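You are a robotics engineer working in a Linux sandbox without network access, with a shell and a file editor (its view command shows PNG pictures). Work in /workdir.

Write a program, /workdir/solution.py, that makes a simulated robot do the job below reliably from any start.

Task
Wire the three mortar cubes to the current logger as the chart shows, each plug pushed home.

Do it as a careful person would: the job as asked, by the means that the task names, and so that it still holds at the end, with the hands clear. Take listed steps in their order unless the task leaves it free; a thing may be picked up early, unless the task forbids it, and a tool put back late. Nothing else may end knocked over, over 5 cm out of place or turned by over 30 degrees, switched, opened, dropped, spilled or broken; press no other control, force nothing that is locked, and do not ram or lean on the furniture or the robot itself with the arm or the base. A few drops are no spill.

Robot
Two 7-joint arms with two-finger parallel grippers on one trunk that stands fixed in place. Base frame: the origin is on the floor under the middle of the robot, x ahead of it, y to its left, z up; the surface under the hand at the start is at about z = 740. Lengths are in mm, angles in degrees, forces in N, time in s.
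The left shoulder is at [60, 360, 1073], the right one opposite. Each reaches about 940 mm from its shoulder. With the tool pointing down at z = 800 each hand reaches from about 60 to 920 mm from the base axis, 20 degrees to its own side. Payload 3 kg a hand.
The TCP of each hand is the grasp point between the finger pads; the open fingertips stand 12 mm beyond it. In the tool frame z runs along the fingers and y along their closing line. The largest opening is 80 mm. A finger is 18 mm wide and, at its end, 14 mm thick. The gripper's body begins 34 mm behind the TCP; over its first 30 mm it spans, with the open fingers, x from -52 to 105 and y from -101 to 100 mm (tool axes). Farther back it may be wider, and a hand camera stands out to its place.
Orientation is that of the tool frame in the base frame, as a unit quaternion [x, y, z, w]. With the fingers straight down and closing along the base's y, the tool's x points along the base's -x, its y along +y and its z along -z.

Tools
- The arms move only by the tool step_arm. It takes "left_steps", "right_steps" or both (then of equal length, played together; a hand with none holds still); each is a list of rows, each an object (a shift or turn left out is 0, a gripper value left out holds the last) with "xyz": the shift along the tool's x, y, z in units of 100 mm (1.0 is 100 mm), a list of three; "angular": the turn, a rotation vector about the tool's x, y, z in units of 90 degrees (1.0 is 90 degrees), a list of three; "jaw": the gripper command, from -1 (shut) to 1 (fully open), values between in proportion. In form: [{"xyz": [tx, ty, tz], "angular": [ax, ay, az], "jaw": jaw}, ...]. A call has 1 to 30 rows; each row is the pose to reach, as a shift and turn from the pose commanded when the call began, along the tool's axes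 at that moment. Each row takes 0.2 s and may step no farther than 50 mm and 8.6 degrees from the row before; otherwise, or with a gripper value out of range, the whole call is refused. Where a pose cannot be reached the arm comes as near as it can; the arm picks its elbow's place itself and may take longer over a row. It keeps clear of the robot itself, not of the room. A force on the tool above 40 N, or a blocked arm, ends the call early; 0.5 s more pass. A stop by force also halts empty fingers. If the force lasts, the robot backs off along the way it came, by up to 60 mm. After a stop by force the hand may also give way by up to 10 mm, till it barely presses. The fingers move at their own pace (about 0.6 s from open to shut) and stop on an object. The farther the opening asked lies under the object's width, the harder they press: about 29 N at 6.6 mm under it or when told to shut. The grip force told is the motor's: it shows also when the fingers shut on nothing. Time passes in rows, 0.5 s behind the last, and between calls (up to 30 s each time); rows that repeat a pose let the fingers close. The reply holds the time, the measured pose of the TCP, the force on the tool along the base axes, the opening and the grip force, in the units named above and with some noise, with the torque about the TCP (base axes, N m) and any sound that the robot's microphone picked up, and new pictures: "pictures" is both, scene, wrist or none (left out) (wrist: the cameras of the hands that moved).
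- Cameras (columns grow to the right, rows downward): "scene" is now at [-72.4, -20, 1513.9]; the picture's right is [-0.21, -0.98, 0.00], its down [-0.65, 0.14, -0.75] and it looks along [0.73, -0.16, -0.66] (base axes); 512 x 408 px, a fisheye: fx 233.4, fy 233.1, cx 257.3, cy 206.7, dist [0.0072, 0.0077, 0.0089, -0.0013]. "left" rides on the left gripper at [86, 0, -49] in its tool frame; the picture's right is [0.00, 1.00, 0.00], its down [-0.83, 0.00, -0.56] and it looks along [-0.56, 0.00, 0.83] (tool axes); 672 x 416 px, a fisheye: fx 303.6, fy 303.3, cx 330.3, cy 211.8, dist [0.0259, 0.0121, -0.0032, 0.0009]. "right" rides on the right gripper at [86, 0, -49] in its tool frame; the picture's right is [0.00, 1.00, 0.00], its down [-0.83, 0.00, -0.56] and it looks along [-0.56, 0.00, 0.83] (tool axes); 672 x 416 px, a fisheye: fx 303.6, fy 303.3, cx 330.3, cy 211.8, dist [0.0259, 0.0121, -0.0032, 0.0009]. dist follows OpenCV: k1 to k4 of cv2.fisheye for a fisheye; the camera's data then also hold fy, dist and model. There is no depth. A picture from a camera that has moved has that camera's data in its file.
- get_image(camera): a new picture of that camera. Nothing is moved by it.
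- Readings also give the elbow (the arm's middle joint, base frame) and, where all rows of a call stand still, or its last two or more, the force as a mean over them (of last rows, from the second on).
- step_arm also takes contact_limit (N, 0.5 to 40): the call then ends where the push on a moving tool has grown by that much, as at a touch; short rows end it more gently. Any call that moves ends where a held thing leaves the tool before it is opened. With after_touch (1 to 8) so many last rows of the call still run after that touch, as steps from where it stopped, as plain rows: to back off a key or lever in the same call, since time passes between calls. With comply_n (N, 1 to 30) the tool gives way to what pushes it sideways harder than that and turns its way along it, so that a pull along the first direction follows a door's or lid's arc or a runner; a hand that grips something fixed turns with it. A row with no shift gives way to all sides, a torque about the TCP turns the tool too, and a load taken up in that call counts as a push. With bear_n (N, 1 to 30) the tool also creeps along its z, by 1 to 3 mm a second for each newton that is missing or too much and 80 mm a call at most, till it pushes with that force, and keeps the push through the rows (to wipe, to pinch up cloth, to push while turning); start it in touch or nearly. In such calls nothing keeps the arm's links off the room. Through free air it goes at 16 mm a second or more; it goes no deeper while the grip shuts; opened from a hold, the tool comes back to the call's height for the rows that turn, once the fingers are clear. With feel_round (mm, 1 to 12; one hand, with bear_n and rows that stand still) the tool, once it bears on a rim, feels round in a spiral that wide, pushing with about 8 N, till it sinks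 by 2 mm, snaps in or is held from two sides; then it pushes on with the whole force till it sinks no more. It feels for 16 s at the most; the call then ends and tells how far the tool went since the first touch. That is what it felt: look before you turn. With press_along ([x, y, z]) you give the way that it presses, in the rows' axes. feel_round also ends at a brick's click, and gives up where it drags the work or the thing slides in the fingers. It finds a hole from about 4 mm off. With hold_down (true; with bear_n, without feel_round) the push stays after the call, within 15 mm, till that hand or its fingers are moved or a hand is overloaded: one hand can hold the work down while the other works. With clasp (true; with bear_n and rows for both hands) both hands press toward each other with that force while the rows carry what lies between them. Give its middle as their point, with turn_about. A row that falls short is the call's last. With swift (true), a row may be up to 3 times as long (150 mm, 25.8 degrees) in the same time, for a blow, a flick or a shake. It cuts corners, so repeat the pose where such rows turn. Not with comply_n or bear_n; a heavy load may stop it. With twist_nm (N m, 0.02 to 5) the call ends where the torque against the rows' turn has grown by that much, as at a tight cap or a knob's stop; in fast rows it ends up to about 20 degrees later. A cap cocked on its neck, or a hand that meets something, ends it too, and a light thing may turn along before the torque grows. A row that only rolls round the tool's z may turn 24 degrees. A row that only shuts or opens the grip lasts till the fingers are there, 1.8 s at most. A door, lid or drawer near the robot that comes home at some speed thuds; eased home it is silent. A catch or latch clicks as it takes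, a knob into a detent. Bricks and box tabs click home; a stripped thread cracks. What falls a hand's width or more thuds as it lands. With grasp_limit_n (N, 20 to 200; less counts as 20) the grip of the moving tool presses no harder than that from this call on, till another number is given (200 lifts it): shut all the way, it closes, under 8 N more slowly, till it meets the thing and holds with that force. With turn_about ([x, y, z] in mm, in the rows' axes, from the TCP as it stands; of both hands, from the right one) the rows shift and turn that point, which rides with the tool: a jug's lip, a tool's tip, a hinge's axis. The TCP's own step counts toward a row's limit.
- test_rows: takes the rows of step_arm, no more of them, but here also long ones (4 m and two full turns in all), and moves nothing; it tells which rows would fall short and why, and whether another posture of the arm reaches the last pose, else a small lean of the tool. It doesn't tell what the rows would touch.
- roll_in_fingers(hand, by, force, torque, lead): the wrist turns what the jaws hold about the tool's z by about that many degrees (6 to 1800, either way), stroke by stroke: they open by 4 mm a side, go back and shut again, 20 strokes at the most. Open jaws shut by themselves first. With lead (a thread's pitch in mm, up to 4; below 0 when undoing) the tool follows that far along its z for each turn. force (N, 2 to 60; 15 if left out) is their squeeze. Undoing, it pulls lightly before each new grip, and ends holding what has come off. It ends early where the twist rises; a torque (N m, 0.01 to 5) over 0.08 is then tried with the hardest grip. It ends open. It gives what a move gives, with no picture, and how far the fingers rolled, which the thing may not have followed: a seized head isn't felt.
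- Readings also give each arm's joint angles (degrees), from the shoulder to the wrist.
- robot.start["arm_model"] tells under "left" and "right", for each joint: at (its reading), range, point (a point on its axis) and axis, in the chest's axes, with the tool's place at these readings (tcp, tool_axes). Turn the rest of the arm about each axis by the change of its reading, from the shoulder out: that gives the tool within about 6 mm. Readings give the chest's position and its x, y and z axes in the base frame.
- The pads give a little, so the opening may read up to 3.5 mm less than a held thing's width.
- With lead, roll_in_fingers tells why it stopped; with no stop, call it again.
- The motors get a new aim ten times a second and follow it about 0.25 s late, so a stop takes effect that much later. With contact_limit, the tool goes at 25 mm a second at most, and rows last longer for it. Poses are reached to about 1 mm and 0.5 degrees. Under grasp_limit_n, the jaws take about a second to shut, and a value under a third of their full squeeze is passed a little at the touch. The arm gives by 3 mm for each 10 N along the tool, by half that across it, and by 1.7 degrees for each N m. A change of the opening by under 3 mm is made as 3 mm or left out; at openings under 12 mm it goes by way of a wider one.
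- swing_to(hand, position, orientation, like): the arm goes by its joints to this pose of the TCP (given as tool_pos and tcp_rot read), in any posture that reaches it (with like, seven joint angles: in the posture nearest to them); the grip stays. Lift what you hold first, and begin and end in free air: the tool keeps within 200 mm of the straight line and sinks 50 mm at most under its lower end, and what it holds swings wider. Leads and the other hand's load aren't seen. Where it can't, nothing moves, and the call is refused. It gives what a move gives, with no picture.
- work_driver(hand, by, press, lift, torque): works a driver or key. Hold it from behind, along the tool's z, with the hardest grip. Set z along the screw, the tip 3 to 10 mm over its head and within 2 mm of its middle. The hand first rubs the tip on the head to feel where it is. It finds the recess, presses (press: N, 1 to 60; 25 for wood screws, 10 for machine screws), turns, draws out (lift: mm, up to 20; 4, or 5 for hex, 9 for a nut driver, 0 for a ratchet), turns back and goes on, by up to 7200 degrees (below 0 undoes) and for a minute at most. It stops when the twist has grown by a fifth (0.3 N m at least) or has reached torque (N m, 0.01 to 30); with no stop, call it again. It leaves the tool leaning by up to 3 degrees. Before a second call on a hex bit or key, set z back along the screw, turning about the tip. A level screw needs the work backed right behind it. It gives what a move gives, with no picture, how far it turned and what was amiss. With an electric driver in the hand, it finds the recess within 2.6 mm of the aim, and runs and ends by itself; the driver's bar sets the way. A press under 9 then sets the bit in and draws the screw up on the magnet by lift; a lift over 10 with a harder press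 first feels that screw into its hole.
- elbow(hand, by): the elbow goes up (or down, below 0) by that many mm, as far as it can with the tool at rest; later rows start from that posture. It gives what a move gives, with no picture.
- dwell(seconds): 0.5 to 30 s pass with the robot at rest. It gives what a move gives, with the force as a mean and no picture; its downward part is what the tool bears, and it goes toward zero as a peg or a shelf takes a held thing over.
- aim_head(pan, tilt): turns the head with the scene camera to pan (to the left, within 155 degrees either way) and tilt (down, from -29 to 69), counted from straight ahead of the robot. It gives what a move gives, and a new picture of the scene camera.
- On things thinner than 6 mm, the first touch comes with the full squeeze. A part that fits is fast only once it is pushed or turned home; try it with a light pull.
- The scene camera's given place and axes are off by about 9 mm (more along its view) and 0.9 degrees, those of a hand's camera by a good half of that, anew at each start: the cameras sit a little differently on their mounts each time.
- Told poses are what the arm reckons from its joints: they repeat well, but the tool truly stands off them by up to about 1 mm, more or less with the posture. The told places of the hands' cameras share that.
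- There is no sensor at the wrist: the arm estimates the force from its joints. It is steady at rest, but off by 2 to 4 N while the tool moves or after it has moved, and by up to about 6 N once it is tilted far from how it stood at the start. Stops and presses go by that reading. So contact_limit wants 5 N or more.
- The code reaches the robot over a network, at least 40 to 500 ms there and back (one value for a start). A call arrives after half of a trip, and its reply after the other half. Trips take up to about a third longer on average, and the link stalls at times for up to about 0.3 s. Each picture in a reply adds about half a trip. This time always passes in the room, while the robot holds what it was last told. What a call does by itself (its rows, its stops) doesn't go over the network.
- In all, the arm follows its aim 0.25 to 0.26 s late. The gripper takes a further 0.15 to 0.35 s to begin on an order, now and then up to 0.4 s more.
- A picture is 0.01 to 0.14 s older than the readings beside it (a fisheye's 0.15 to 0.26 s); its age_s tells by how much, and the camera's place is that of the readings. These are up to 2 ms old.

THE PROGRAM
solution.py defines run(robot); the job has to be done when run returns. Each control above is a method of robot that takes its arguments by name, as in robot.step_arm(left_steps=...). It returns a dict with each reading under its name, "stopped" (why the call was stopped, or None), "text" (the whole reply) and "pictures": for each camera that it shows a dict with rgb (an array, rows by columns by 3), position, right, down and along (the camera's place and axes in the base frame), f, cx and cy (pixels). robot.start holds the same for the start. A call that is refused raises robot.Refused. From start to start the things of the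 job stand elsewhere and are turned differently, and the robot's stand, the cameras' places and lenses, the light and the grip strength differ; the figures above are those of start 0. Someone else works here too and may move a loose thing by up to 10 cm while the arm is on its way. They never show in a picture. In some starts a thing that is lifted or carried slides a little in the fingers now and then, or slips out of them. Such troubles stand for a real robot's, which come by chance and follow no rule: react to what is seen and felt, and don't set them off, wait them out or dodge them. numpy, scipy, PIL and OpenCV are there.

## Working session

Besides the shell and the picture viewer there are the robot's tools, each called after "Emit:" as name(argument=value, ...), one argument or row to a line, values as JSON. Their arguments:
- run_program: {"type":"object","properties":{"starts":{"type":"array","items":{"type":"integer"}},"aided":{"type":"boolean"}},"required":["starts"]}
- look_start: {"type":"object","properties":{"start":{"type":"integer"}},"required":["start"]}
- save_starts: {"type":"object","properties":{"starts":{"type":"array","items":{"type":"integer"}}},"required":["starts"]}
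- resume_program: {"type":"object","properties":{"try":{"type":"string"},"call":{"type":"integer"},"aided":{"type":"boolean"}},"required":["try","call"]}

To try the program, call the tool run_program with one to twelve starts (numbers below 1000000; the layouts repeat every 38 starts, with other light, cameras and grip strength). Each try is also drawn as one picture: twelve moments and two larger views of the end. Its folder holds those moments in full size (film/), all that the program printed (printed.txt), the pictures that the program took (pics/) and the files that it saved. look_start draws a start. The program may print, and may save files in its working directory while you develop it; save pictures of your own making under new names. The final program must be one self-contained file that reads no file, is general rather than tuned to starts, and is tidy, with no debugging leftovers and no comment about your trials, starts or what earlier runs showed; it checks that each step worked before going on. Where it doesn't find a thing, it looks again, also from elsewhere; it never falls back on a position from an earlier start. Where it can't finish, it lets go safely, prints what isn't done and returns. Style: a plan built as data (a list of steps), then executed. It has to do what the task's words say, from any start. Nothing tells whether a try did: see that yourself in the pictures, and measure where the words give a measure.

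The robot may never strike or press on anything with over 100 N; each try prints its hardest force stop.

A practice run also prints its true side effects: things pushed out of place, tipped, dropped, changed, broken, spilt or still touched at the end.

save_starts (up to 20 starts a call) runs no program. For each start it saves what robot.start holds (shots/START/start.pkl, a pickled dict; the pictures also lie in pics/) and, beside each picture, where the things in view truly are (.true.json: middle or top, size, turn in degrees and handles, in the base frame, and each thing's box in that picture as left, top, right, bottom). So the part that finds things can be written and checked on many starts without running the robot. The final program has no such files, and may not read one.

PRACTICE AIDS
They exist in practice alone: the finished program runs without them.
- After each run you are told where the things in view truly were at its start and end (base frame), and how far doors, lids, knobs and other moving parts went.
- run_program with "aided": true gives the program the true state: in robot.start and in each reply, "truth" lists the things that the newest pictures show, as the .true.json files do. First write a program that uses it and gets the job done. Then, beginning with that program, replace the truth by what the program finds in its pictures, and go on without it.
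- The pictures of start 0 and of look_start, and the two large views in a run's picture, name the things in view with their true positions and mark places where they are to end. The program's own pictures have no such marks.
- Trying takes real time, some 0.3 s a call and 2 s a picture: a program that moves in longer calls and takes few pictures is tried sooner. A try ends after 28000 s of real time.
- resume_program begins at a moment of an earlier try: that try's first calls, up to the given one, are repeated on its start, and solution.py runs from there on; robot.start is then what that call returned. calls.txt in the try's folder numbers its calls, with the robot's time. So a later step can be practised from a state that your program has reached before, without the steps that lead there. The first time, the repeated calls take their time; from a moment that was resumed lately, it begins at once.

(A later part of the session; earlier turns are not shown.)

```bash
cd /workdir; sed -n 262,430p src/g_job.py; cat src/h_plan.py dev/dbg.py
```

```text
        view = self.peer(self.nearest_hand(position), position, (0, -18, 0))
        plan = self.flatten(view, (x - 420, view.position[1] - 450), (x + 40, view.position[1] + 450))
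        taken = [other["place"] for other in self.ends if other is not end and other["seen"] and not other["socket"]]
        plug, path = far_end(plan, partner, end["place"], taken + sought[-2:])
        note(" sought", plug["place"], round(plug["yaw"]), round(plug["score"], 2), "call", len(LOG))
        end.update(plug, sent=None)
        end["tries"].append(("seek", plug["place"]))
        return plan, path


# ---------------------------------------------------------------- the job

TILTS = (10.0, 16.0, 22.0)      # with which a plug is taken and plugged in; more tilt reaches farther
EFFORT = {"plug": 0.0, "rake": 0.8, "move": 0.9, "cable": 1.2}      # of the ways to get at a plug
FEELING, SLIDING, LATCHING = 12.0, 22.0, 29.0       # pushes on a plug


class Job(Bench):
    """The handling of the leads."""

    def __init__(self, robot):
        super().__init__(robot)
        self.held = None

    def recover(self):
        """After a setback: lays down what is held and lifts the hands."""
        self.scanned = False
        try:
            if self.held:
                self.lay_down(HANDS)
        finally:
            if self.held:
                self.let_go(self.held["hand"])
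        self.rise()

    # ---- taking plugs and laying them down

    def send(self, end, place, yaw):
        """Notes where a plug is being taken."""
        end["sent"], end["partner"]["stirred"], self.scanned = {"place": np.array(place), "yaw": yaw}, True, False
        self.checked.clear()

    def hover(self, hand, grip, look=False):
        return self.visit(hand, grip.position + 60 * UP, grip.angles, grip.opening, look)

    def set_down(self, hand, position):
        """Lowers the fingers till they touch; gives how far above the position that was."""
        self.scanned = False
        self.rig.move(hand, position + 17 * UP, step=16)
        self.rig.move(hand, position - 4 * UP, step=2.0, contact_limit=5)
        return self.rig.position(hand)[2] - position[2]

    def let_go(self, hand, opening=AJAR):
        self.held = None
        self.rig.shift(hand, 0.8 * UP)
        self.rig.move(hand, opening=opening, rest=3)
        self.rig.shift(hand, 50 * UP, step=15)

    def hold(self, hand, end, grip):
        self.held = {"hand": hand, "end": end, "grip": grip, "turn": 0.0 if grip.length else wrap(end["yaw"] - grip.angles[0])}
        self.send(end, end["place"], end["yaw"])

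    def bring(self, position, angles=None):
        """Carries what is held; where its cable is caught, puts it back where it was taken."""
        rig, hand, end, grip = self.rig, self.held["hand"], self.held["end"], self.held["grip"]
        if not rig.haul(hand, position, angles):
            self.send(end, end["place"], end["yaw"])
            end["tries"] += [(kind, grip.spot) for kind in (["cable"] if grip.length else ["plug", "move"] * 2)]
            back = (rig.wrist_yaw(hand, grip.position, grip.angles[0]), *grip.angles[1:])
            if rig.haul(hand, (*grip.position[:2], rig.aim[hand][0][2]), back, limit=9.0):
                self.set_down(hand, grip.position + 4 * UP)
            self.let_go(hand, 36.0)
            raise Setback("a cable was caught")

    def take(self, hand, end, grip, plan):
        """Takes a plug by its body; gives the place of the pin's tip in the tool frame."""
        rig, axis, aside = self.rig, heading(end["yaw"]), heading(end["yaw"] + 90)
        near = self.flatten(self.hover(hand, grip, look=True), end["place"][:2] - 70, end["place"][:2] + 70, 0.5)
        again = refine_plug(near, end["colour"], end["place"], end["yaw"])
        note(" hover", round(again["score"], 2), (again["place"] - end["place"]) @ tool_axes(end["yaw"]), round(wrap(again["yaw"] - end["yaw"]), 1))
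        if again["score"] < 0.0:
            end["stirred"] = end["partner"]["stirred"] = True
            raise Setback("a plug was not where it had been seen")
        position = grip.position + np.clip((again["place"] - end["place"]) @ aside, -5, 5) * (again["score"] > 0.5) * aside
        above = self.set_down(hand, position)
        table = above if abs(above) < 2.2 else 0.5
        if above < 6.0:
            rig.move(hand, position + max(table + grip.rise, above + 0.3) * UP, step=4)
            rig.move(hand, opening=0.0, rest=4)
        note(" touch", round(above, 1), "rise", grip.rise, "opening", grip.opening, "width", rig.width(hand))
        if not 9.0 < rig.width(hand) < 11.7:
            end["stirred"] = True
            end["tries"] += [("plug", grip.spot), ("move", grip.spot)]
            self.let_go(hand, grip.opening)
            raise Setback("a plug could not be taken")
        self.hold(hand, end, grip)
        tip = end["place"] + (BODY_LENGTH / 2 + PIN_LENGTH) * axis + table * UP
        tip = (tip - rig.position(hand)) @ tool_axes(*grip.angles) * (1, 0, 1)
        covered = litter(plan, clutter_about(plan, end)[0], end["place"], end["yaw"], (0, 40), (5, 11)).min() > 2
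        if covered and room(self.things, rig.aim[hand][0] - 36 * axis, grip.angles, 11.0) > 4:
            note(" backing out")
            self.bring(rig.aim[hand][0] + 5 * UP - 36 * axis)
        return tip

    def awkward(self, hand, grip):
        """What it costs a hand to turn as a grip needs."""
        yaw = self.rig.wrist_yaw(hand, grip.position, grip.angles[0])
        return abs(yaw) / 900 + self.rig.strain(hand, grip.position, yaw) / 100

    def resting_place(self, hands):
        """A bare spot on which the held plug can be laid, and from which one of these hands can take it."""
        rig, hand, end = self.rig, self.held["hand"], self.held["end"]
        ahead, (yaw_now, tilt, _) = self.held["grip"].length, rig.angles(hand)
        here = rig.position(hand) + ahead * heading(yaw_now)
        best, least = (self.held["grip"], end["place"], end["yaw"]), math.inf
        spots = itertools.product(np.arange(self.edge + 65, self.logger.middle[0] - 90, 20.0),
                                  self.logger.middle[1] + np.arange(-340, 341, 20.0), (-60, -30, 0, 30, 60))
        for x, y, turn in spots:
            place, yaw = np.array([x, y, PLUG_Z]), yaw_now + turn
            cost = np.linalg.norm((place - here)[:2]) / 100 + abs(turn) / 90
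            if cost < least and np.linalg.norm(place - end["partner"]["place"]) < 480:
                mine = Grip(place - ahead * heading(yaw), yaw, tilt, AJAR)
                next_one = Grip(place, yaw + self.held["turn"], TILTS[0], AJAR)
                cost += abs(rig.wrist_yaw(hand, place, yaw) - yaw) + rig.strain(hand, place, yaw) / 10
                cost += max(self.edge + 30 - (place - max(ahead + 30, 100) * heading(next_one.angles[0]))[0], 0) / 20
                takers = [other for other in hands if next_one.spare_reach(rig, other) > 15 and self.allowed(other, place)]
                if cost < least and takers and mine.spare_reach(rig, hand) > 0 and self.allowed(hand, mine.spot):
                    cost += min(self.awkward(other, next_one) for other in takers)
                    cost += 40 * (1 - bare_share(self.plans, place, next_one.angles[0]))
                    if cost < least and min(mine.room(self.things), next_one.room(self.things)) > 12:
                        best, least = (mine, place, next_one.angles[0]), cost
        note(" lay down", best[1], round(best[2]), round(least, 2))
        return best

    def trailing_place(self):
        """A spot to which a cable that is pinched far from its plug can be drawn, so that the plug trails into the open."""
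        rig, hand, end, grip = self.rig, self.held["hand"], self.held["end"], self.held["grip"]
        partner = end["partner"]
        slack = CABLE_LENGTH - grip.length if partner["socket"] else math.inf
        best, least = (grip, end["place"], end["yaw"]), math.inf
        for x, y in itertools.product(np.arange(self.edge + 20, self.logger.middle[0] - 90, 20.0),
                                      self.logger.middle[1] + np.arange(-440, 441, 20.0)):
            mine = Grip((x, y, PLUG_Z), *grip.angles[:2], AJAR)
            way = end["place"] - mine.spot
            drawn = max(np.linalg.norm(way) - 0.9 * grip.length, 0.0)
            next_one = Grip(end["place"] - drawn * unit(way), yaw_of(way), TILTS[0], AJAR)
            cost = abs(110 - drawn) / 30 + np.linalg.norm(mine.spot - grip.spot) / 200
            if (cost < least and np.linalg.norm(mine.spot - partner["place"]) < slack and self.allowed(hand, mine.spot)
                    and mine.spare_reach(rig, hand) > 0 and mine.room(self.things) > 12):
                cost += 10 * (1 - bare_share(self.plans, next_one.spot, yaw_of(way))) + max(15 - next_one.room(self.things), 0) / 10
                if cost < least:
                    best, least = (mine, next_one.spot, yaw_of(way)), cost
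        note(" lay trail", best[0].spot, best[1], round(least, 2))
        return best

    def lay_down(self, hands):
        rig, hand = self.rig, self.held["hand"]
        grip, *pose = self.trailing_place() if self.held["grip"].length > 130 else self.resting_place(hands)
        yaw, here = rig.wrist_yaw(hand, grip.position, grip.angles[0]), rig.aim[hand][0]
        self.send(self.held["end"], *pose)
        self.bring((*here[:2], TRAVEL_Z - 20))
        self.bring((*grip.position[:2], TRAVEL_Z - 20), (yaw, *grip.angles[1:]))
        self.set_down(hand, grip.position + 4 * UP)
        self.let_go(hand)

    def rake(self, hand, end, grip):
        """Draws a plug that lies too near the things toward the robot, with shut fingers."""
        rig = self.rig
        for way in np.arange(20.0, 150.0, 8.0):


# ---------------------------------------------------------------- the plan

Step = collections.namedtuple("Step", "what action done tries")


def hangs(job, lead):
    """Whether a lead runs over the table's front edge soon behind a plug."""
    return any((tail(end) - 130 * heading(end["yaw"]))[0] < job.edge for end in lead)


def moves_for(job, lead, link):
    """Which plug of a lead goes to which socket, untwisted; the farther plug goes first if there is room to take it."""
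    (cube, channel), pole = link, COLOURS.index(lead[0]["colour"])
    ends = sorted(lead, key=lambda end: -np.cross(facing(lead), end["place"])[2])
    sockets = sorted([(cube, pole), (job.logger, 2 * channel + pole)], key=lambda socket: -socket[0].socket(socket[1])[1])
    moves = sorted(((end, *socket) for end, socket in zip(ends, sockets)), key=lambda move: -move[0]["place"][0])
    farther = moves[0][0]
    return moves if Grip(farther["place"], farther["yaw"], TILTS[0], AJAR).room(job.things) > 4 else moves[::-1]


def best_moves(job):
    """Hanging leads go first, then the farthest; each goes to a cube near it, at sockets that are free to reach by then."""
    leads = sorted(job.leads, key=lambda lead: (not hangs(job, lead), -lead[0]["place"][0] - lead[1]["place"][0]))
    in_the_way, options = functools.cache(job.in_the_way), []
    for orders in itertools.product(itertools.permutations(job.links), repeat=len(COLOURS)):
        links, moves, cost = dict(zip(COLOURS, map(iter, orders))), [], 0.0
        for lead in leads:
            link = next(links[lead[0]["colour"]])
            cost += (((lead[0]["place"] - 150 * facing(lead))[1] - link[0].middle[1]) / 300) ** 2
            for end, thing, index in moves_for(job, lead, link):
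                cost += len(set(in_the_way(thing, index)) - {move[1] for move in moves})
                moves.append((end, thing, index))
        options.append((cost, moves))
    return min(options, key=lambda option: option[0])[1]


def opening_steps(job):
    return [Step("find the cubes and the logger", job.survey, lambda: job.things, 2),
            Step("read the chart", job.read_chart, lambda: job.links, 2),
            Step("find the six leads", job.find_leads, lambda: job.leads, 2)]


def wiring_steps(job):
    plugging = [Step(f"plug a {end['colour']} lead into {thing.socket_name(index)}",
                     functools.partial(job.plug_in, end, thing, index), functools.partial(end.get, "home"), 8)
                for end, thing, index in best_moves(job)]
    return plugging + [Step(f"check the plugs in {thing.name}", functools.partial(job.check_plugs, thing),
                            functools.partial(job.checked.__contains__, thing), 2) for thing in job.things]


def execute(job, steps, rounds):
    """Repeats each step till its check holds, and comes back to it in later rounds; gives what is not done."""
    reasons = {}
    for _, step in itertools.product(range(rounds), steps):
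        for _ in range(step.tries):
            if step.done():
                break
            try:
                step.action()
            except (Setback, job.rig.robot.Refused) as setback:
                reasons[step] = setback
                note("SETBACK", str(setback)[:150], "call", len(LOG))
                with contextlib.suppress(Setback, job.rig.robot.Refused):
                    job.recover()
        if rounds == 1 and not step.done():
            break
    return [f"{step.what} ({reasons.get(step, 'not reached')})" for step in steps if not step.done()]


def run(robot):
    job = Job(robot)
    try:
        failures = execute(job, opening_steps(job), 1) or execute(job, wiring_steps(job), 3)
        final_looks(job)
        job.withdraw()
        print("not done: " + "; ".join(failures) if failures else "all six leads are plugged home")
    except Exception as error:
        import traceback
        note(traceback.format_exc())
        print("ERROR", repr(error)[:100])
    finally:
        save_log(job)

import pickle, time
_call = Rig.call
LOG = []
AUDIT = []
_LOGFILE = open('log.stream', 'wb')
def _logged(self, name, **kw):
    r = _call(self, name, **kw)
    LOG.append(None)
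    pickle.dump((name, kw, r), _LOGFILE); _LOGFILE.flush()
    if r.get('t', 0) > CAP: raise RuntimeError('time cap')
    return r
Rig.call = _logged
def save_log(job=None):
    if job: pickle.dump((job.rig.mount, AUDIT), open('audit.pkl', 'wb'))
    import resource
    note('maxrss MB', resource.getrusage(resource.RUSAGE_SELF).ru_maxrss // 1024)
np.set_printoptions(precision=1, suppress=True, linewidth=170)
NOTES = open('notes.txt', 'w')
def note(*a):
    print(*[str(x).replace('np.float64','').replace('array','') for x in a], file=NOTES, flush=True)
SCANS = []
def audit_call():
    SCANS.append(len(LOG))
def audit(job):
    AUDIT.append(dict(call=SCANS[-1], things=[dict(vars(t), plugged=list(t.plugged)) for t in job.things],
        ends=[dict(colour=e['colour'], place=e['place'].copy(), yaw=e['yaw'], seen=e['seen'], score=e['score'], socket=e['socket'] and (job.things.index(e['socket'][0]), e['socket'][1])) for e in job.ends]))
    pickle.dump((job.rig.mount, AUDIT), open('audit.pkl', 'wb'))
CAP = 2400
def final_looks(job):
    next(job.table_views())
    audit(job)
    note("end t", job.rig.state["t"])
```

```bash
cd /workdir; cat src/d_plugs.py src/f_grips.py
```

```text
# ---------------------------------------------------------------- leads

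COLOURS = ("red", "black")
PLUG_RADIUS = 5.5
PLUG_Z = TABLE_Z + PLUG_RADIUS
BODY_LENGTH = 30.0              # a plug's place is the middle of its body
PIN_LENGTH = 18.0
CONE_LENGTH = 11.0
CABLE_LENGTH = 650.0            # from cone to cone


class Plan:
    """A view laid flat at the height of the plugs, with how red and how black each spot is against the table."""

    def __init__(self, view, low, high, hidden=(), cell=1.0, z=PLUG_Z):
        self.view, self.cell, self.low, self.z = view, cell, np.array(low[:2], float), z
        rows, columns = ((np.array(high[:2]) - self.low) / cell).astype(int)
        self.points = grid((*self.low, z), (cell, 0, 0), (0, cell, 0), rows, columns)
        rgb, seen = view.sample(self.points)
        self.rgb = cv2.GaussianBlur(rgb, (0, 0), 0.5 / cell)
        covered = np.zeros(seen.shape, np.uint8)
        for corners in hidden:
            cv2.fillConvexPoly(covered, cv2.convexHull(self.cells(corners)[:, ::-1].round().astype(np.int32)), 1)
        self.seen = seen & (covered == 0) & ~view.behind_fingers(self.points)
        coarse = cv2.resize(cv2.GaussianBlur(rgb, (0, 0), 1.5 / cell), None, fx=cell / 2, fy=cell / 2, interpolation=cv2.INTER_AREA)
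        level = cv2.morphologyEx(coarse[..., 1], cv2.MORPH_CLOSE, cv2.getStructuringElement(cv2.MORPH_ELLIPSE, (23, 23)))
        level = np.maximum(cv2.resize(cv2.GaussianBlur(level, (0, 0), 1.5), (columns, rows)), 1.0)
        bright = np.percentile(level[self.seen], 80) if self.seen.any() else 255.0
        self.table = self.seen & (level > 0.5 * bright)
        bare = self.table & (self.rgb[..., 1] > 0.9 * level) & (level > 0.8 * bright)
        cast = np.median(self.rgb[bare][:, 0] / self.rgb[bare][:, 1]) if bare.any() else 1.0
        green, red = self.rgb[..., 1] / level, self.rgb[..., 0] / (level * cast)
        reds = np.clip((red - green - 0.1) / 0.38, 0, 1)
        blacks = np.clip((0.76 - red) / 0.4, 0, 1) * np.clip(1.3 - 6 * (red - green), 0, 1)
        self.mask = {"red": reds * self.table, "black": blacks * self.table}
        self.dark = np.maximum(np.clip((0.8 - green) / 0.42, 0, 1), reds) * self.table
        self.bare = (self.table & (self.dark < 0.4)).astype(np.float32)

    def cells(self, points):
        """Row and column at which the camera sees these points."""
        eye = self.view.position
        offset = np.asarray(points, float) - eye
        flat = eye[:2] + offset[..., :2] * ((self.z - eye[2]) / np.minimum(offset[..., 2:], -5.0))
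        return (flat - self.low) / self.cell

    def front_edge(self):
        """The x at which the top begins: the strongest step in shade that runs straight across the plan."""
        shade = ndimage.uniform_filter1d(np.log(self.rgb[:170, :, 1] + 8), 11, axis=0)
        steps = np.where(self.seen[:-12][:158], shade[12:] - shade[:-12], 0.0)
        return float(self.low[0] + self.cell * (np.argmax(np.abs(steps.mean(1))) + 6))

    def read(self, layer, points):
        cells = self.cells(points)
        return ndimage.map_coordinates(layer, [cells[..., 0], cells[..., 1]], order=1, output=np.float32)


def plug_outline(places, axes, eye):
    """Points just inside and just outside the outlines of plugs as seen from eye, and points on their bodies."""
    sight = unit(places - eye)
    side = unit(np.cross(axes, sight))
    along = np.sum(axes * sight, -1, keepdims=True)
    slant = along / np.sqrt(np.maximum(1 - along ** 2, 0.05))
    half, margin = BODY_LENGTH / 2, 1.4
    flank = [(s, sign * PLUG_RADIUS, 0, sign, 0) for s in np.linspace(-half + 2, half - 2, 7) for sign in (-1, 1)]
    cone = [(-half - s, sign * (4.3 - 0.19 * s), 0, sign, 0) for s in (5.0, 7.5, 10.0) for sign in (-1, 1)]
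    front = [(half, w, 1, 0, math.sqrt(PLUG_RADIUS ** 2 - w ** 2)) for w in (-4.2, -3.6, -3.0, 3.0, 3.6, 4.2)]
    body = [(s, w, 0, 0, 0) for s in np.linspace(-half + 2, half - 2, 5) for w in (-2.5, 0, 2.5)]
    s, w, out_s, out_w, bulge = np.array(flank + cone + front + body).T
    s = s + bulge * np.abs(slant)
    edge = places[..., None, :] + s[..., None] * axes[..., None, :] + w[:, None] * side[..., None, :]
    outward = ((out_s * np.sqrt(1 + slant ** 2))[..., None] * axes[..., None, :]
               + out_w[:, None] * side[..., None, :]) * margin
    count = len(flank + cone + front)
    return (edge - outward)[..., :count, :], (edge + outward)[..., :count, :], edge[..., count:, :]


def plug_score(plan, colour, places, axes):
    """How well plugs of a colour with these places and axes fit a plan: about 1 for a free plug."""
    inner, outer, body = plug_outline(places, axes, plan.view.position)
    own = plan.mask[colour]
    edges = plan.read(own, inner) - plan.read(own, outer)
    filled = 0.6 * plan.read(own, body) + 0.4 * plan.read(plan.dark, body)
    return (0.4 * edges[..., :14].mean(-1) + 0.25 * edges[..., 14:20].mean(-1) + 0.35 * edges[..., 20:].mean(-1)
            - 1.5 * (1 - filled.mean(-1)))


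def level_axes(yaws):
    yaws = np.radians(yaws)
    return np.stack([np.cos(yaws), np.sin(yaws), np.zeros_like(yaws)], -1)


def refine_plug(plan, colour, place, yaw):
    """Climbs from a rough pose of a lying plug to the one that fits best."""
    moves = np.array(list(itertools.product((-1, 0, 1), repeat=3)), float)
    for size in (1.6, 1.6, 0.8, 0.8, 0.4, 0.4, 0.2):
        places = place + size * (1.5 * moves[:, :1] * heading(yaw) + 0.7 * moves[:, 1:2] * heading(yaw + 90))
        yaws = yaw + 2.5 * size * moves[:, 2]
        scores = plug_score(plan, colour, places, level_axes(yaws))
        best = int(np.argmax(scores))
        place, yaw = places[best], yaws[best]
    return {"colour": colour, "place": place, "yaw": wrap(yaw), "score": float(scores[best])}


def overlap(a, b):
    """Whether two plug fits lie on the same body."""
    offset = a["place"] - b["place"]
    return any(abs(offset @ heading(p["yaw"])) < 24 and abs(offset @ heading(p["yaw"] + 90)) < 8.5 for p in (a, b))


def distinct(plugs):
    kept = []
    for plug in sorted(plugs, key=lambda p: -p["score"]):
        if not any(overlap(plug, other) for other in kept):
            kept.append(plug)
    return kept


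def on_table(plan, plug):
    """Whether the table shows on both sides of a plug, as it does not along its edges."""
    sides = [grid(plug["place"] - 12 * heading(plug["yaw"]) + side * heading(plug["yaw"] + 90), 4 * heading(plug["yaw"]),
                  side / 3 * heading(plug["yaw"] + 90), 7, 6) for side in (-9.0, 9.0)]
    return all(plan.read(plan.bare, points).mean() > 0.1 for points in sides)


def find_plugs(plan, least=0.25):
    """The plugs that lie on the table in a plan."""
    plugs = []
    yaws = np.arange(0.0, 360.0, 10.0)
    for colour in COLOURS:
        thick = cv2.GaussianBlur(plan.mask[colour].astype(np.float32), (0, 0), 3.0 / plan.cell)
        spacing = int(round(2 / plan.cell))
        seeds = plan.points[::spacing, ::spacing][thick[::spacing, ::spacing] > 0.66]
        if len(seeds) > 1500:
            seeds = seeds[::len(seeds) // 1500 + 1]
        if not len(seeds):
            continue
        scores = plug_score(plan, colour, np.repeat(seeds[:, None], len(yaws), 1),
                            np.repeat(level_axes(yaws)[None], len(seeds), 0))
        tried = []
        for index in np.argsort(-scores, axis=None)[:600]:
            seed, turn = np.unravel_index(index, scores.shape)
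            if scores[seed, turn] < least - 0.3 or len(tried) > 40:
                break
            if all(np.linalg.norm(seeds[seed] - place) > 8 or abs(wrap(yaws[turn] - yaw)) > 35 for place, yaw in tried):
                tried.append((seeds[seed], yaws[turn]))
                plugs.append(refine_plug(plan, colour, seeds[seed], yaws[turn]))
    return distinct([plug for plug in plugs if plug["score"] > least and on_table(plan, plug)])


def seated_plugs(view, thing):
    """The plugs at the height of a thing's sockets that point its way, each with the place of its socket."""
    plan = Plan(view, thing.middle[:2] - (150, 250), thing.middle[:2] + (60, 250), cell=0.7, z=thing.middle[2])
    return [dict(plug, socket=plug["place"] + (BODY_LENGTH / 2 - 3.5) * heading(plug["yaw"]))
            for plug in find_plugs(plan, 0.5) if abs(wrap(plug["yaw"] - thing.yaw)) < 35]


STRIDE = 4.0                    # of a traced cable


def trace(plan, colour, start, yaw, length, width=250):
    """Follows a cable by a beam search; gives for each stride the beam's points, yaws, costs and forerunners."""
    layer = np.clip(1.6 * plan.mask[colour] + 0.45 * plan.dark, 0, 1)
    layer = np.where(plan.table, layer * (1 - 0.55 * (plan.mask[colour] < 0.3 * plan.dark)), 0.55).astype(np.float32)
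    turns = np.array([-18.0, -10.0, -4.0, 0.0, 4.0, 10.0, 18.0])
    points, yaws, costs = np.array([start], float), np.array([yaw], float), np.zeros(1)
    beams = []
    for _ in range(int(length / STRIDE)):
        before = np.repeat(np.arange(len(points)), len(turns))
        bend = np.tile(turns, len(points))
        yaws = yaws[before] + bend
        points = points[before] + STRIDE * level_axes(yaws)
        costs = costs[before] + (1 - plan.read(layer, points)) + (bend / 16.0) ** 2
        order = np.argsort(costs)
        keys = np.column_stack([points[order, :2] / 1.5, yaws[order] % 360 / 8.0]).round().astype(np.int64)
        kept = order[np.sort(np.unique(keys @ (1 << 24, 1 << 8, 1), return_index=True)[1])[:width]]
        points, yaws, costs = points[kept], yaws[kept], costs[kept]
        beams.append((points, yaws, costs, before[kept]))
    return beams


def tail(plug):
    return plug["place"] - (BODY_LENGTH / 2 + CONE_LENGTH) * heading(plug["yaw"])


def retrace(beams, index):
    """The points and yaws of a traced cable, from one of its last points back to its start."""
    path = []
    for points, yaws, _, before in reversed(beams):
        path.append((points[index], wrap(yaws[index])))
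        index = before[index]
    return path


def own_cable(plan, plug, length):
    """Points along a plug's cable, from the plug on, each with the yaw that leads to the plug."""
    beams = trace(plan, plug["colour"], tail(plug), plug["yaw"] + 180, length + 40, 600)
    path = [(point, wrap(yaw + 180)) for point, yaw in retrace(beams, 0)[::-1][:int(length / STRIDE)]]
    return list(itertools.takewhile(lambda item: plan.read(plan.table.astype(np.float32), item[0][None])[0] > 0.5, path))


def far_end(plan, plug, guess, avoid):
    """Follows a plug's cable to the plug at its other end; gives that plug and the cable from there on."""
    flat = plan.cells(np.array([tail(plug), tail(plug) - 5 * heading(plug["yaw"])])) * plan.cell + plan.low
    beams = trace(plan, plug["colour"], np.array([*flat[0], PLUG_Z]), yaw_of(flat[1] - flat[0]), CABLE_LENGTH + 40, 2000)
    ends = []
    for count in range(len(beams) - 22, len(beams)):
        points, yaws, costs, _ = beams[count]
        places = points + (BODY_LENGTH / 2 + CONE_LENGTH) * level_axes(yaws)
        scores = plug_score(plan, plug["colour"], places, level_axes(yaws))
        costs = costs - 0.1 * count - 25 * np.maximum(scores, -0.5) + np.minimum(np.linalg.norm(places - guess, axis=1) / 40, 5)
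        costs = costs + sum(30.0 * (np.linalg.norm(places - place, axis=1) < 20) for place in avoid)
        ends.append((costs.min(), count, int(np.argmin(costs))))
    _, count, index = min(ends)
    path = retrace(beams[:count + 1], index)
    place = path[0][0] + (BODY_LENGTH / 2 + CONE_LENGTH) * heading(path[0][1])
    return refine_plug(plan, plug["colour"], place, path[0][1]), path[1:int(0.65 * len(path))]


def pairings(items):
    """All ways to sort items into pairs."""
    if not items:
        yield []
    for i in range(1, len(items)):
        for rest in pairings(items[1:i] + items[i + 1:]):
            yield [(items[0], items[i])] + rest


def facing(lead):
    return unit(heading(lead[0]["yaw"]) + heading(lead[1]["yaw"]))


def unlike(a, b):
    """How little two plugs look like the two ends of a folded lead."""
    offset = a["place"] - b["place"]
    return math.hypot(np.linalg.norm(offset) - 40, offset @ facing((a, b)), 0.5 * wrap(a["yaw"] - b["yaw"]))


def apart(a, b):
    return math.hypot(np.linalg.norm((a["place"] - b["place"])[:2]), 0.5 * wrap(a["yaw"] - b["yaw"]))


def chance_of(end, plug):
    """How likely a loose end is to lie as this plug does: most stay put, and those that were stirred go farthest."""
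    def density(pose, spread):
        return math.exp(-apart(pose, plug) / spread) / (8 * math.pi * spread ** 3)

    if end["sent"]:
        return 0.1 * density(end, 2.5) + 0.4 * density(end["sent"], 5.0) + 0.5 * density(end["sent"], 50.0)
    still, spread = (0.15, 60.0) if end["stirred"] else (0.7, 25.0)
    return still * density(end, 2.5) + (1 - still) * density(end, spread)


def follow(ends, plugs):
    """Tells which of the plugs now seen is which loose end; None for an end that does not show."""
    costs = np.full((len(ends), len(plugs) + len(ends)), 12.0)
    for (i, end), (j, plug) in itertools.product(enumerate(ends), enumerate(plugs)):
        gain = 25 * (min(plug["score"], 0.8) - 0.25)
        costs[i, j] = -math.log(chance_of(end, plug)) - gain if end["colour"] == plug["colour"] else 1e3
    return [plugs[j] if j < len(plugs) else None for j in optimize.linear_sum_assignment(costs)[1]]


# ---------------------------------------------------------------- choosing grips

FINGER_LENGTH = 12.0            # beyond the TCP
FINGER_WIDTH = 18.0
FINGER_THICKNESS = 14.0
CABLE = 3.5


def hand_points(opening):
    """Points over the outside of fingers, gripper and camera, in the tool frame."""
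    half = opening / 2
    fingers = [(x, side * (half + y), z) for x in (-10, 10) for side in (-1, 1)
               for y, z in ((0, 12), (8, 12), (15, 12), (0, -10), (10, -10), (20, -10), (0, -34), (14, -34), (28, -34))]
    body = [(side * x, y, z) for y in np.linspace(-102, 102, 19) for side in (-1, 1)
            for x, z in ((7, -35), (21, -35), (24, -55), (26, -75), (28, -100))]
    fittings = [(x, y, z) for y in (-17, -6, 6, 17)
                for x, z in ((-52, -90), (-52, -70), (-52, -49), (-36, -49), (70, -40), (90, -36), (108, -50))]
    return np.array(fingers + body + fittings, float)


def room(things, position, angles, opening):
    """How far a hand in this pose stays from the things."""
    points = position + hand_points(opening) @ tool_axes(*angles).T
    return min(thing.gap(points) for thing in things)


class Grip:
    """Fingers standing on the table about a spot.

    Rise is how far they keep above it as they shut, length how far the spot lies from the plug along its cable."""

    def __init__(self, spot, yaw, tilt, opening, kind="plug", trouble=0.0, rise=0.0, length=0.0):
        self.spot, self.angles, self.opening = np.array(spot, float), (yaw, tilt, 0.0), opening
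        self.kind, self.trouble, self.rise, self.length = kind, trouble, rise, length
        lean = math.radians(tilt)
        height = TABLE_Z + FINGER_LENGTH * math.cos(lean) + FINGER_WIDTH / 2 * math.sin(lean)
        back = (height + rise - PLUG_Z) * math.tan(lean)
        self.position = np.array([spot[0], spot[1], height]) - back * heading(yaw)

    def room(self, things):
        return room(things, self.position, self.angles, self.opening)

    def spare_reach(self, rig, hand):
        return rig.spare_reach(hand, self.position, self.angles)


def patch(spot, yaw, along, across):
    """A grid of points a millimetre apart about a spot, over ranges along and across a yaw."""
    return grid(spot + along[0] * heading(yaw) + across[0] * heading(yaw + 90), heading(yaw), heading(yaw + 90),
                int(along[1] - along[0]) + 1, int(across[1] - across[0]) + 1)


def litter(plan, layer, spot, yaw, along, across):
    """The dark area in square millimetres to the left and to the right of a spot."""
    return np.array([np.sum(plan.read(layer, patch(spot, yaw, along, span)) > 0.55)
                     for span in (across, (-across[1], -across[0]))])


def clutter_about(plan, plug):
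    """What lies about a plug, and of that what is as thick as a plug."""
    offset = plan.points - plug["place"]
    along, across = offset @ heading(plug["yaw"]), np.abs(offset @ heading(plug["yaw"] + 90))
    clutter = plan.dark * ~((across < np.where(along < 17, 7.5, 4.5)) & (along > -28) & (along < 35))
    disc = cv2.getStructuringElement(cv2.MORPH_ELLIPSE, (int(7 / plan.cell) | 1,) * 2)
    return clutter, cv2.morphologyEx(clutter.astype(np.float32), cv2.MORPH_OPEN, disc)


def crossed(plan, plug, clutter, along):
    """How likely it is that a cable lies across this stretch of a plug."""
    other = plan.mask[COLOURS[plug["colour"] == "red"]]
    if litter(plan, other, plug["place"], plug["yaw"], (along[0], min(along[1], 12)), (0, 2)).min() > 3:
        return 1.0
    wider = (along[0] - 4, along[1] + 4)
    own = clutter * (plan.mask[plug["colour"]] > 0.4)
    return 0.6 * (litter(plan, own, plug["place"], plug["yaw"], wider, (8, 10)).min() > 2)


def plug_grips(plan, plug, tilts):
    """The ways to take a lying plug by its body: so that it can be plugged in, or otherwise only to move it."""
    clutter, thick = clutter_about(plan, plug)
    grips = []
    manners = ((0, 22.0), (0, 17.0), (180, 22.0), (150, 32.0), (210, 32.0))
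    for along, (turn, opening) in itertools.product((-4.0, -1.0, -7.0, -10.0, 4.0, 10.0), manners):
        spot, yaw = plug["place"] + along * heading(plug["yaw"]), wrap(plug["yaw"] + turn)
        zone = (-10, 10), (5, opening / 2 + FINGER_THICKNESS + 1)
        cables, plugs = (litter(plan, layer, spot, yaw, *zone).sum() for layer in (clutter, thick))
        trouble = (0.25 * (cables > 4) + 0.003 * cables + min(plugs / 15, 2.5) + 0.01 * abs(along + 4)
                   + 0.01 * abs(22 - opening) + 2.0 * crossed(plan, plug, clutter, (along - 11, along + 11)))
        rise = CABLE + 0.3 if cables > 4 else 0.0
        grips += [Grip(spot, yaw, tilt, opening, "move" if turn or along > 0 else "plug", trouble, rise) for tilt in tilts]
    return grips


def cable_grips(plan, path):
    """The ways to pinch a plug's cable; the best are near the plug, where nothing else lies beside it."""
    return [Grip(spot, yaw, 4.0, 15.0, "cable", length=BODY_LENGTH / 2 + CONE_LENGTH + STRIDE * (number + 1),
                 trouble=STRIDE * number / 130 + litter(plan, plan.dark, spot, yaw, (-11, 11), (5.5, 22)).sum() / 12)
            for number, (spot, yaw) in enumerate(path) if number % 2 == 0]


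def rakes(plan, plug, path):
    """Where shut fingers can be set down behind a plug or its cable to draw it away from the things."""
    clutter, _ = clutter_about(plan, plug)
    stations = [(plug["place"] + along * heading(plug["yaw"]), plug["yaw"], 9.5, trouble)
                for along, trouble in ((-12, 0.0), (-22, 0.02), (0, 0.05), (20, 0.5))]
    stations += [(spot, yaw, 5.0, 0.1 + STRIDE * number / 100) for number, (spot, yaw) in enumerate(path[:40]) if number % 2]
    grips = []
    for spot, yaw, clear, trouble in stations:
        slant = abs(math.sin(math.radians(yaw)))
        if slant > 0.55:
            behind = spot + (FINGER_WIDTH / 2 + (clear + FINGER_THICKNESS * math.sqrt(1 - slant ** 2)) / slant, 0, 0)
            trouble += min(litter(plan, clutter, behind, 0.0, (-9, 9), (0, 14)).sum() / 100, 0.6)
            grips += [Grip(behind, 0.0, tilt, 0.0, "rake", trouble + tilt / 500) for tilt in (20.0, 30.0)]
    return grips


def bare_share(plans, place, yaw):
    """How much of the table about a plug that lay there would be bare."""
    points = patch(place, yaw, (-42, 40), (-32, 32))[::2, ::2]
    return np.mean(np.max([plan.read(plan.bare, points) for plan in plans], 0))


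# ---------------------------------------------------------------- the plug in the fingers

SHEET = grid((0, -8, -8), (0, 0, 0.5), (0, 0.5, 0), 84, 33)     # across the fingers, in the tool frame
PROFILE = np.array([(along, 5.1) for along in range(-15, 16, 5)] + [(-19, 3.5), (-22.5, 2.9), (-26, 2.3)])


def held_plug(sheets, eye, colour, tip, tilt):
    """How far a held plug has pitched in the fingers, and how far that has raised the tip of its pin.

    The sheets are what the hand's camera saw between the fingers before several backgrounds."""
    sheets = np.array(sheets)
    red, green = sheets[..., 0], sheets[..., 1]
    if colour == "red":
        own = np.clip(((red - green) / (red + green + 0.07) - 0.2) * 8, -1, 1).min(0)
    else:
        own = np.clip((0.5 - sheets.max((0, 3))) * 10, -1, 1)
    own = np.where(np.ptp(sheets, axis=0).max(-1) < 0.1, np.maximum(own, -0.2), own)
    rays = unit(SHEET - eye)
    past_fingers = eye[2] + rays[..., 2] * (FINGER_WIDTH / 2 - eye[0]) / rays[..., 0] > FINGER_LENGTH + 1
    clear = (np.abs(SHEET[..., 1]) < 3.2) | past_fingers | (colour == "red")
    axis = tool_axes(0, tilt)[0]
    pivot = tip - axis * tip[0] / axis[0]
    aside, fits = unit(np.cross(pivot - eye, (0, 1, 0))), []
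    for pitch, shift in itertools.product(np.arange(-36, 37, 1.5), np.arange(-6, 6.1, 0.5)):
        axis = tool_axes(0, tilt + pitch)[0]
        moved = pivot + shift * aside + np.linalg.norm(tip - pivot) * axis
        balls = moved + (PROFILE[:, :1] - BODY_LENGTH / 2 - PIN_LENGTH) * axis - eye
        inside = (PROFILE[:, 1] - np.sqrt(np.sum(balls ** 2, 1) - (rays[clear] @ balls.T) ** 2)).max(1)
        fit = own[clear] @ np.clip(2 * inside + 0.5, 0, 1) - 2.0 * abs(shift) - 0.7 * abs(pitch)
        fits.append((fit, pitch, (tool_axes(0, tilt) @ (moved - tip))[2]))
    return max(fits)[1:]
```

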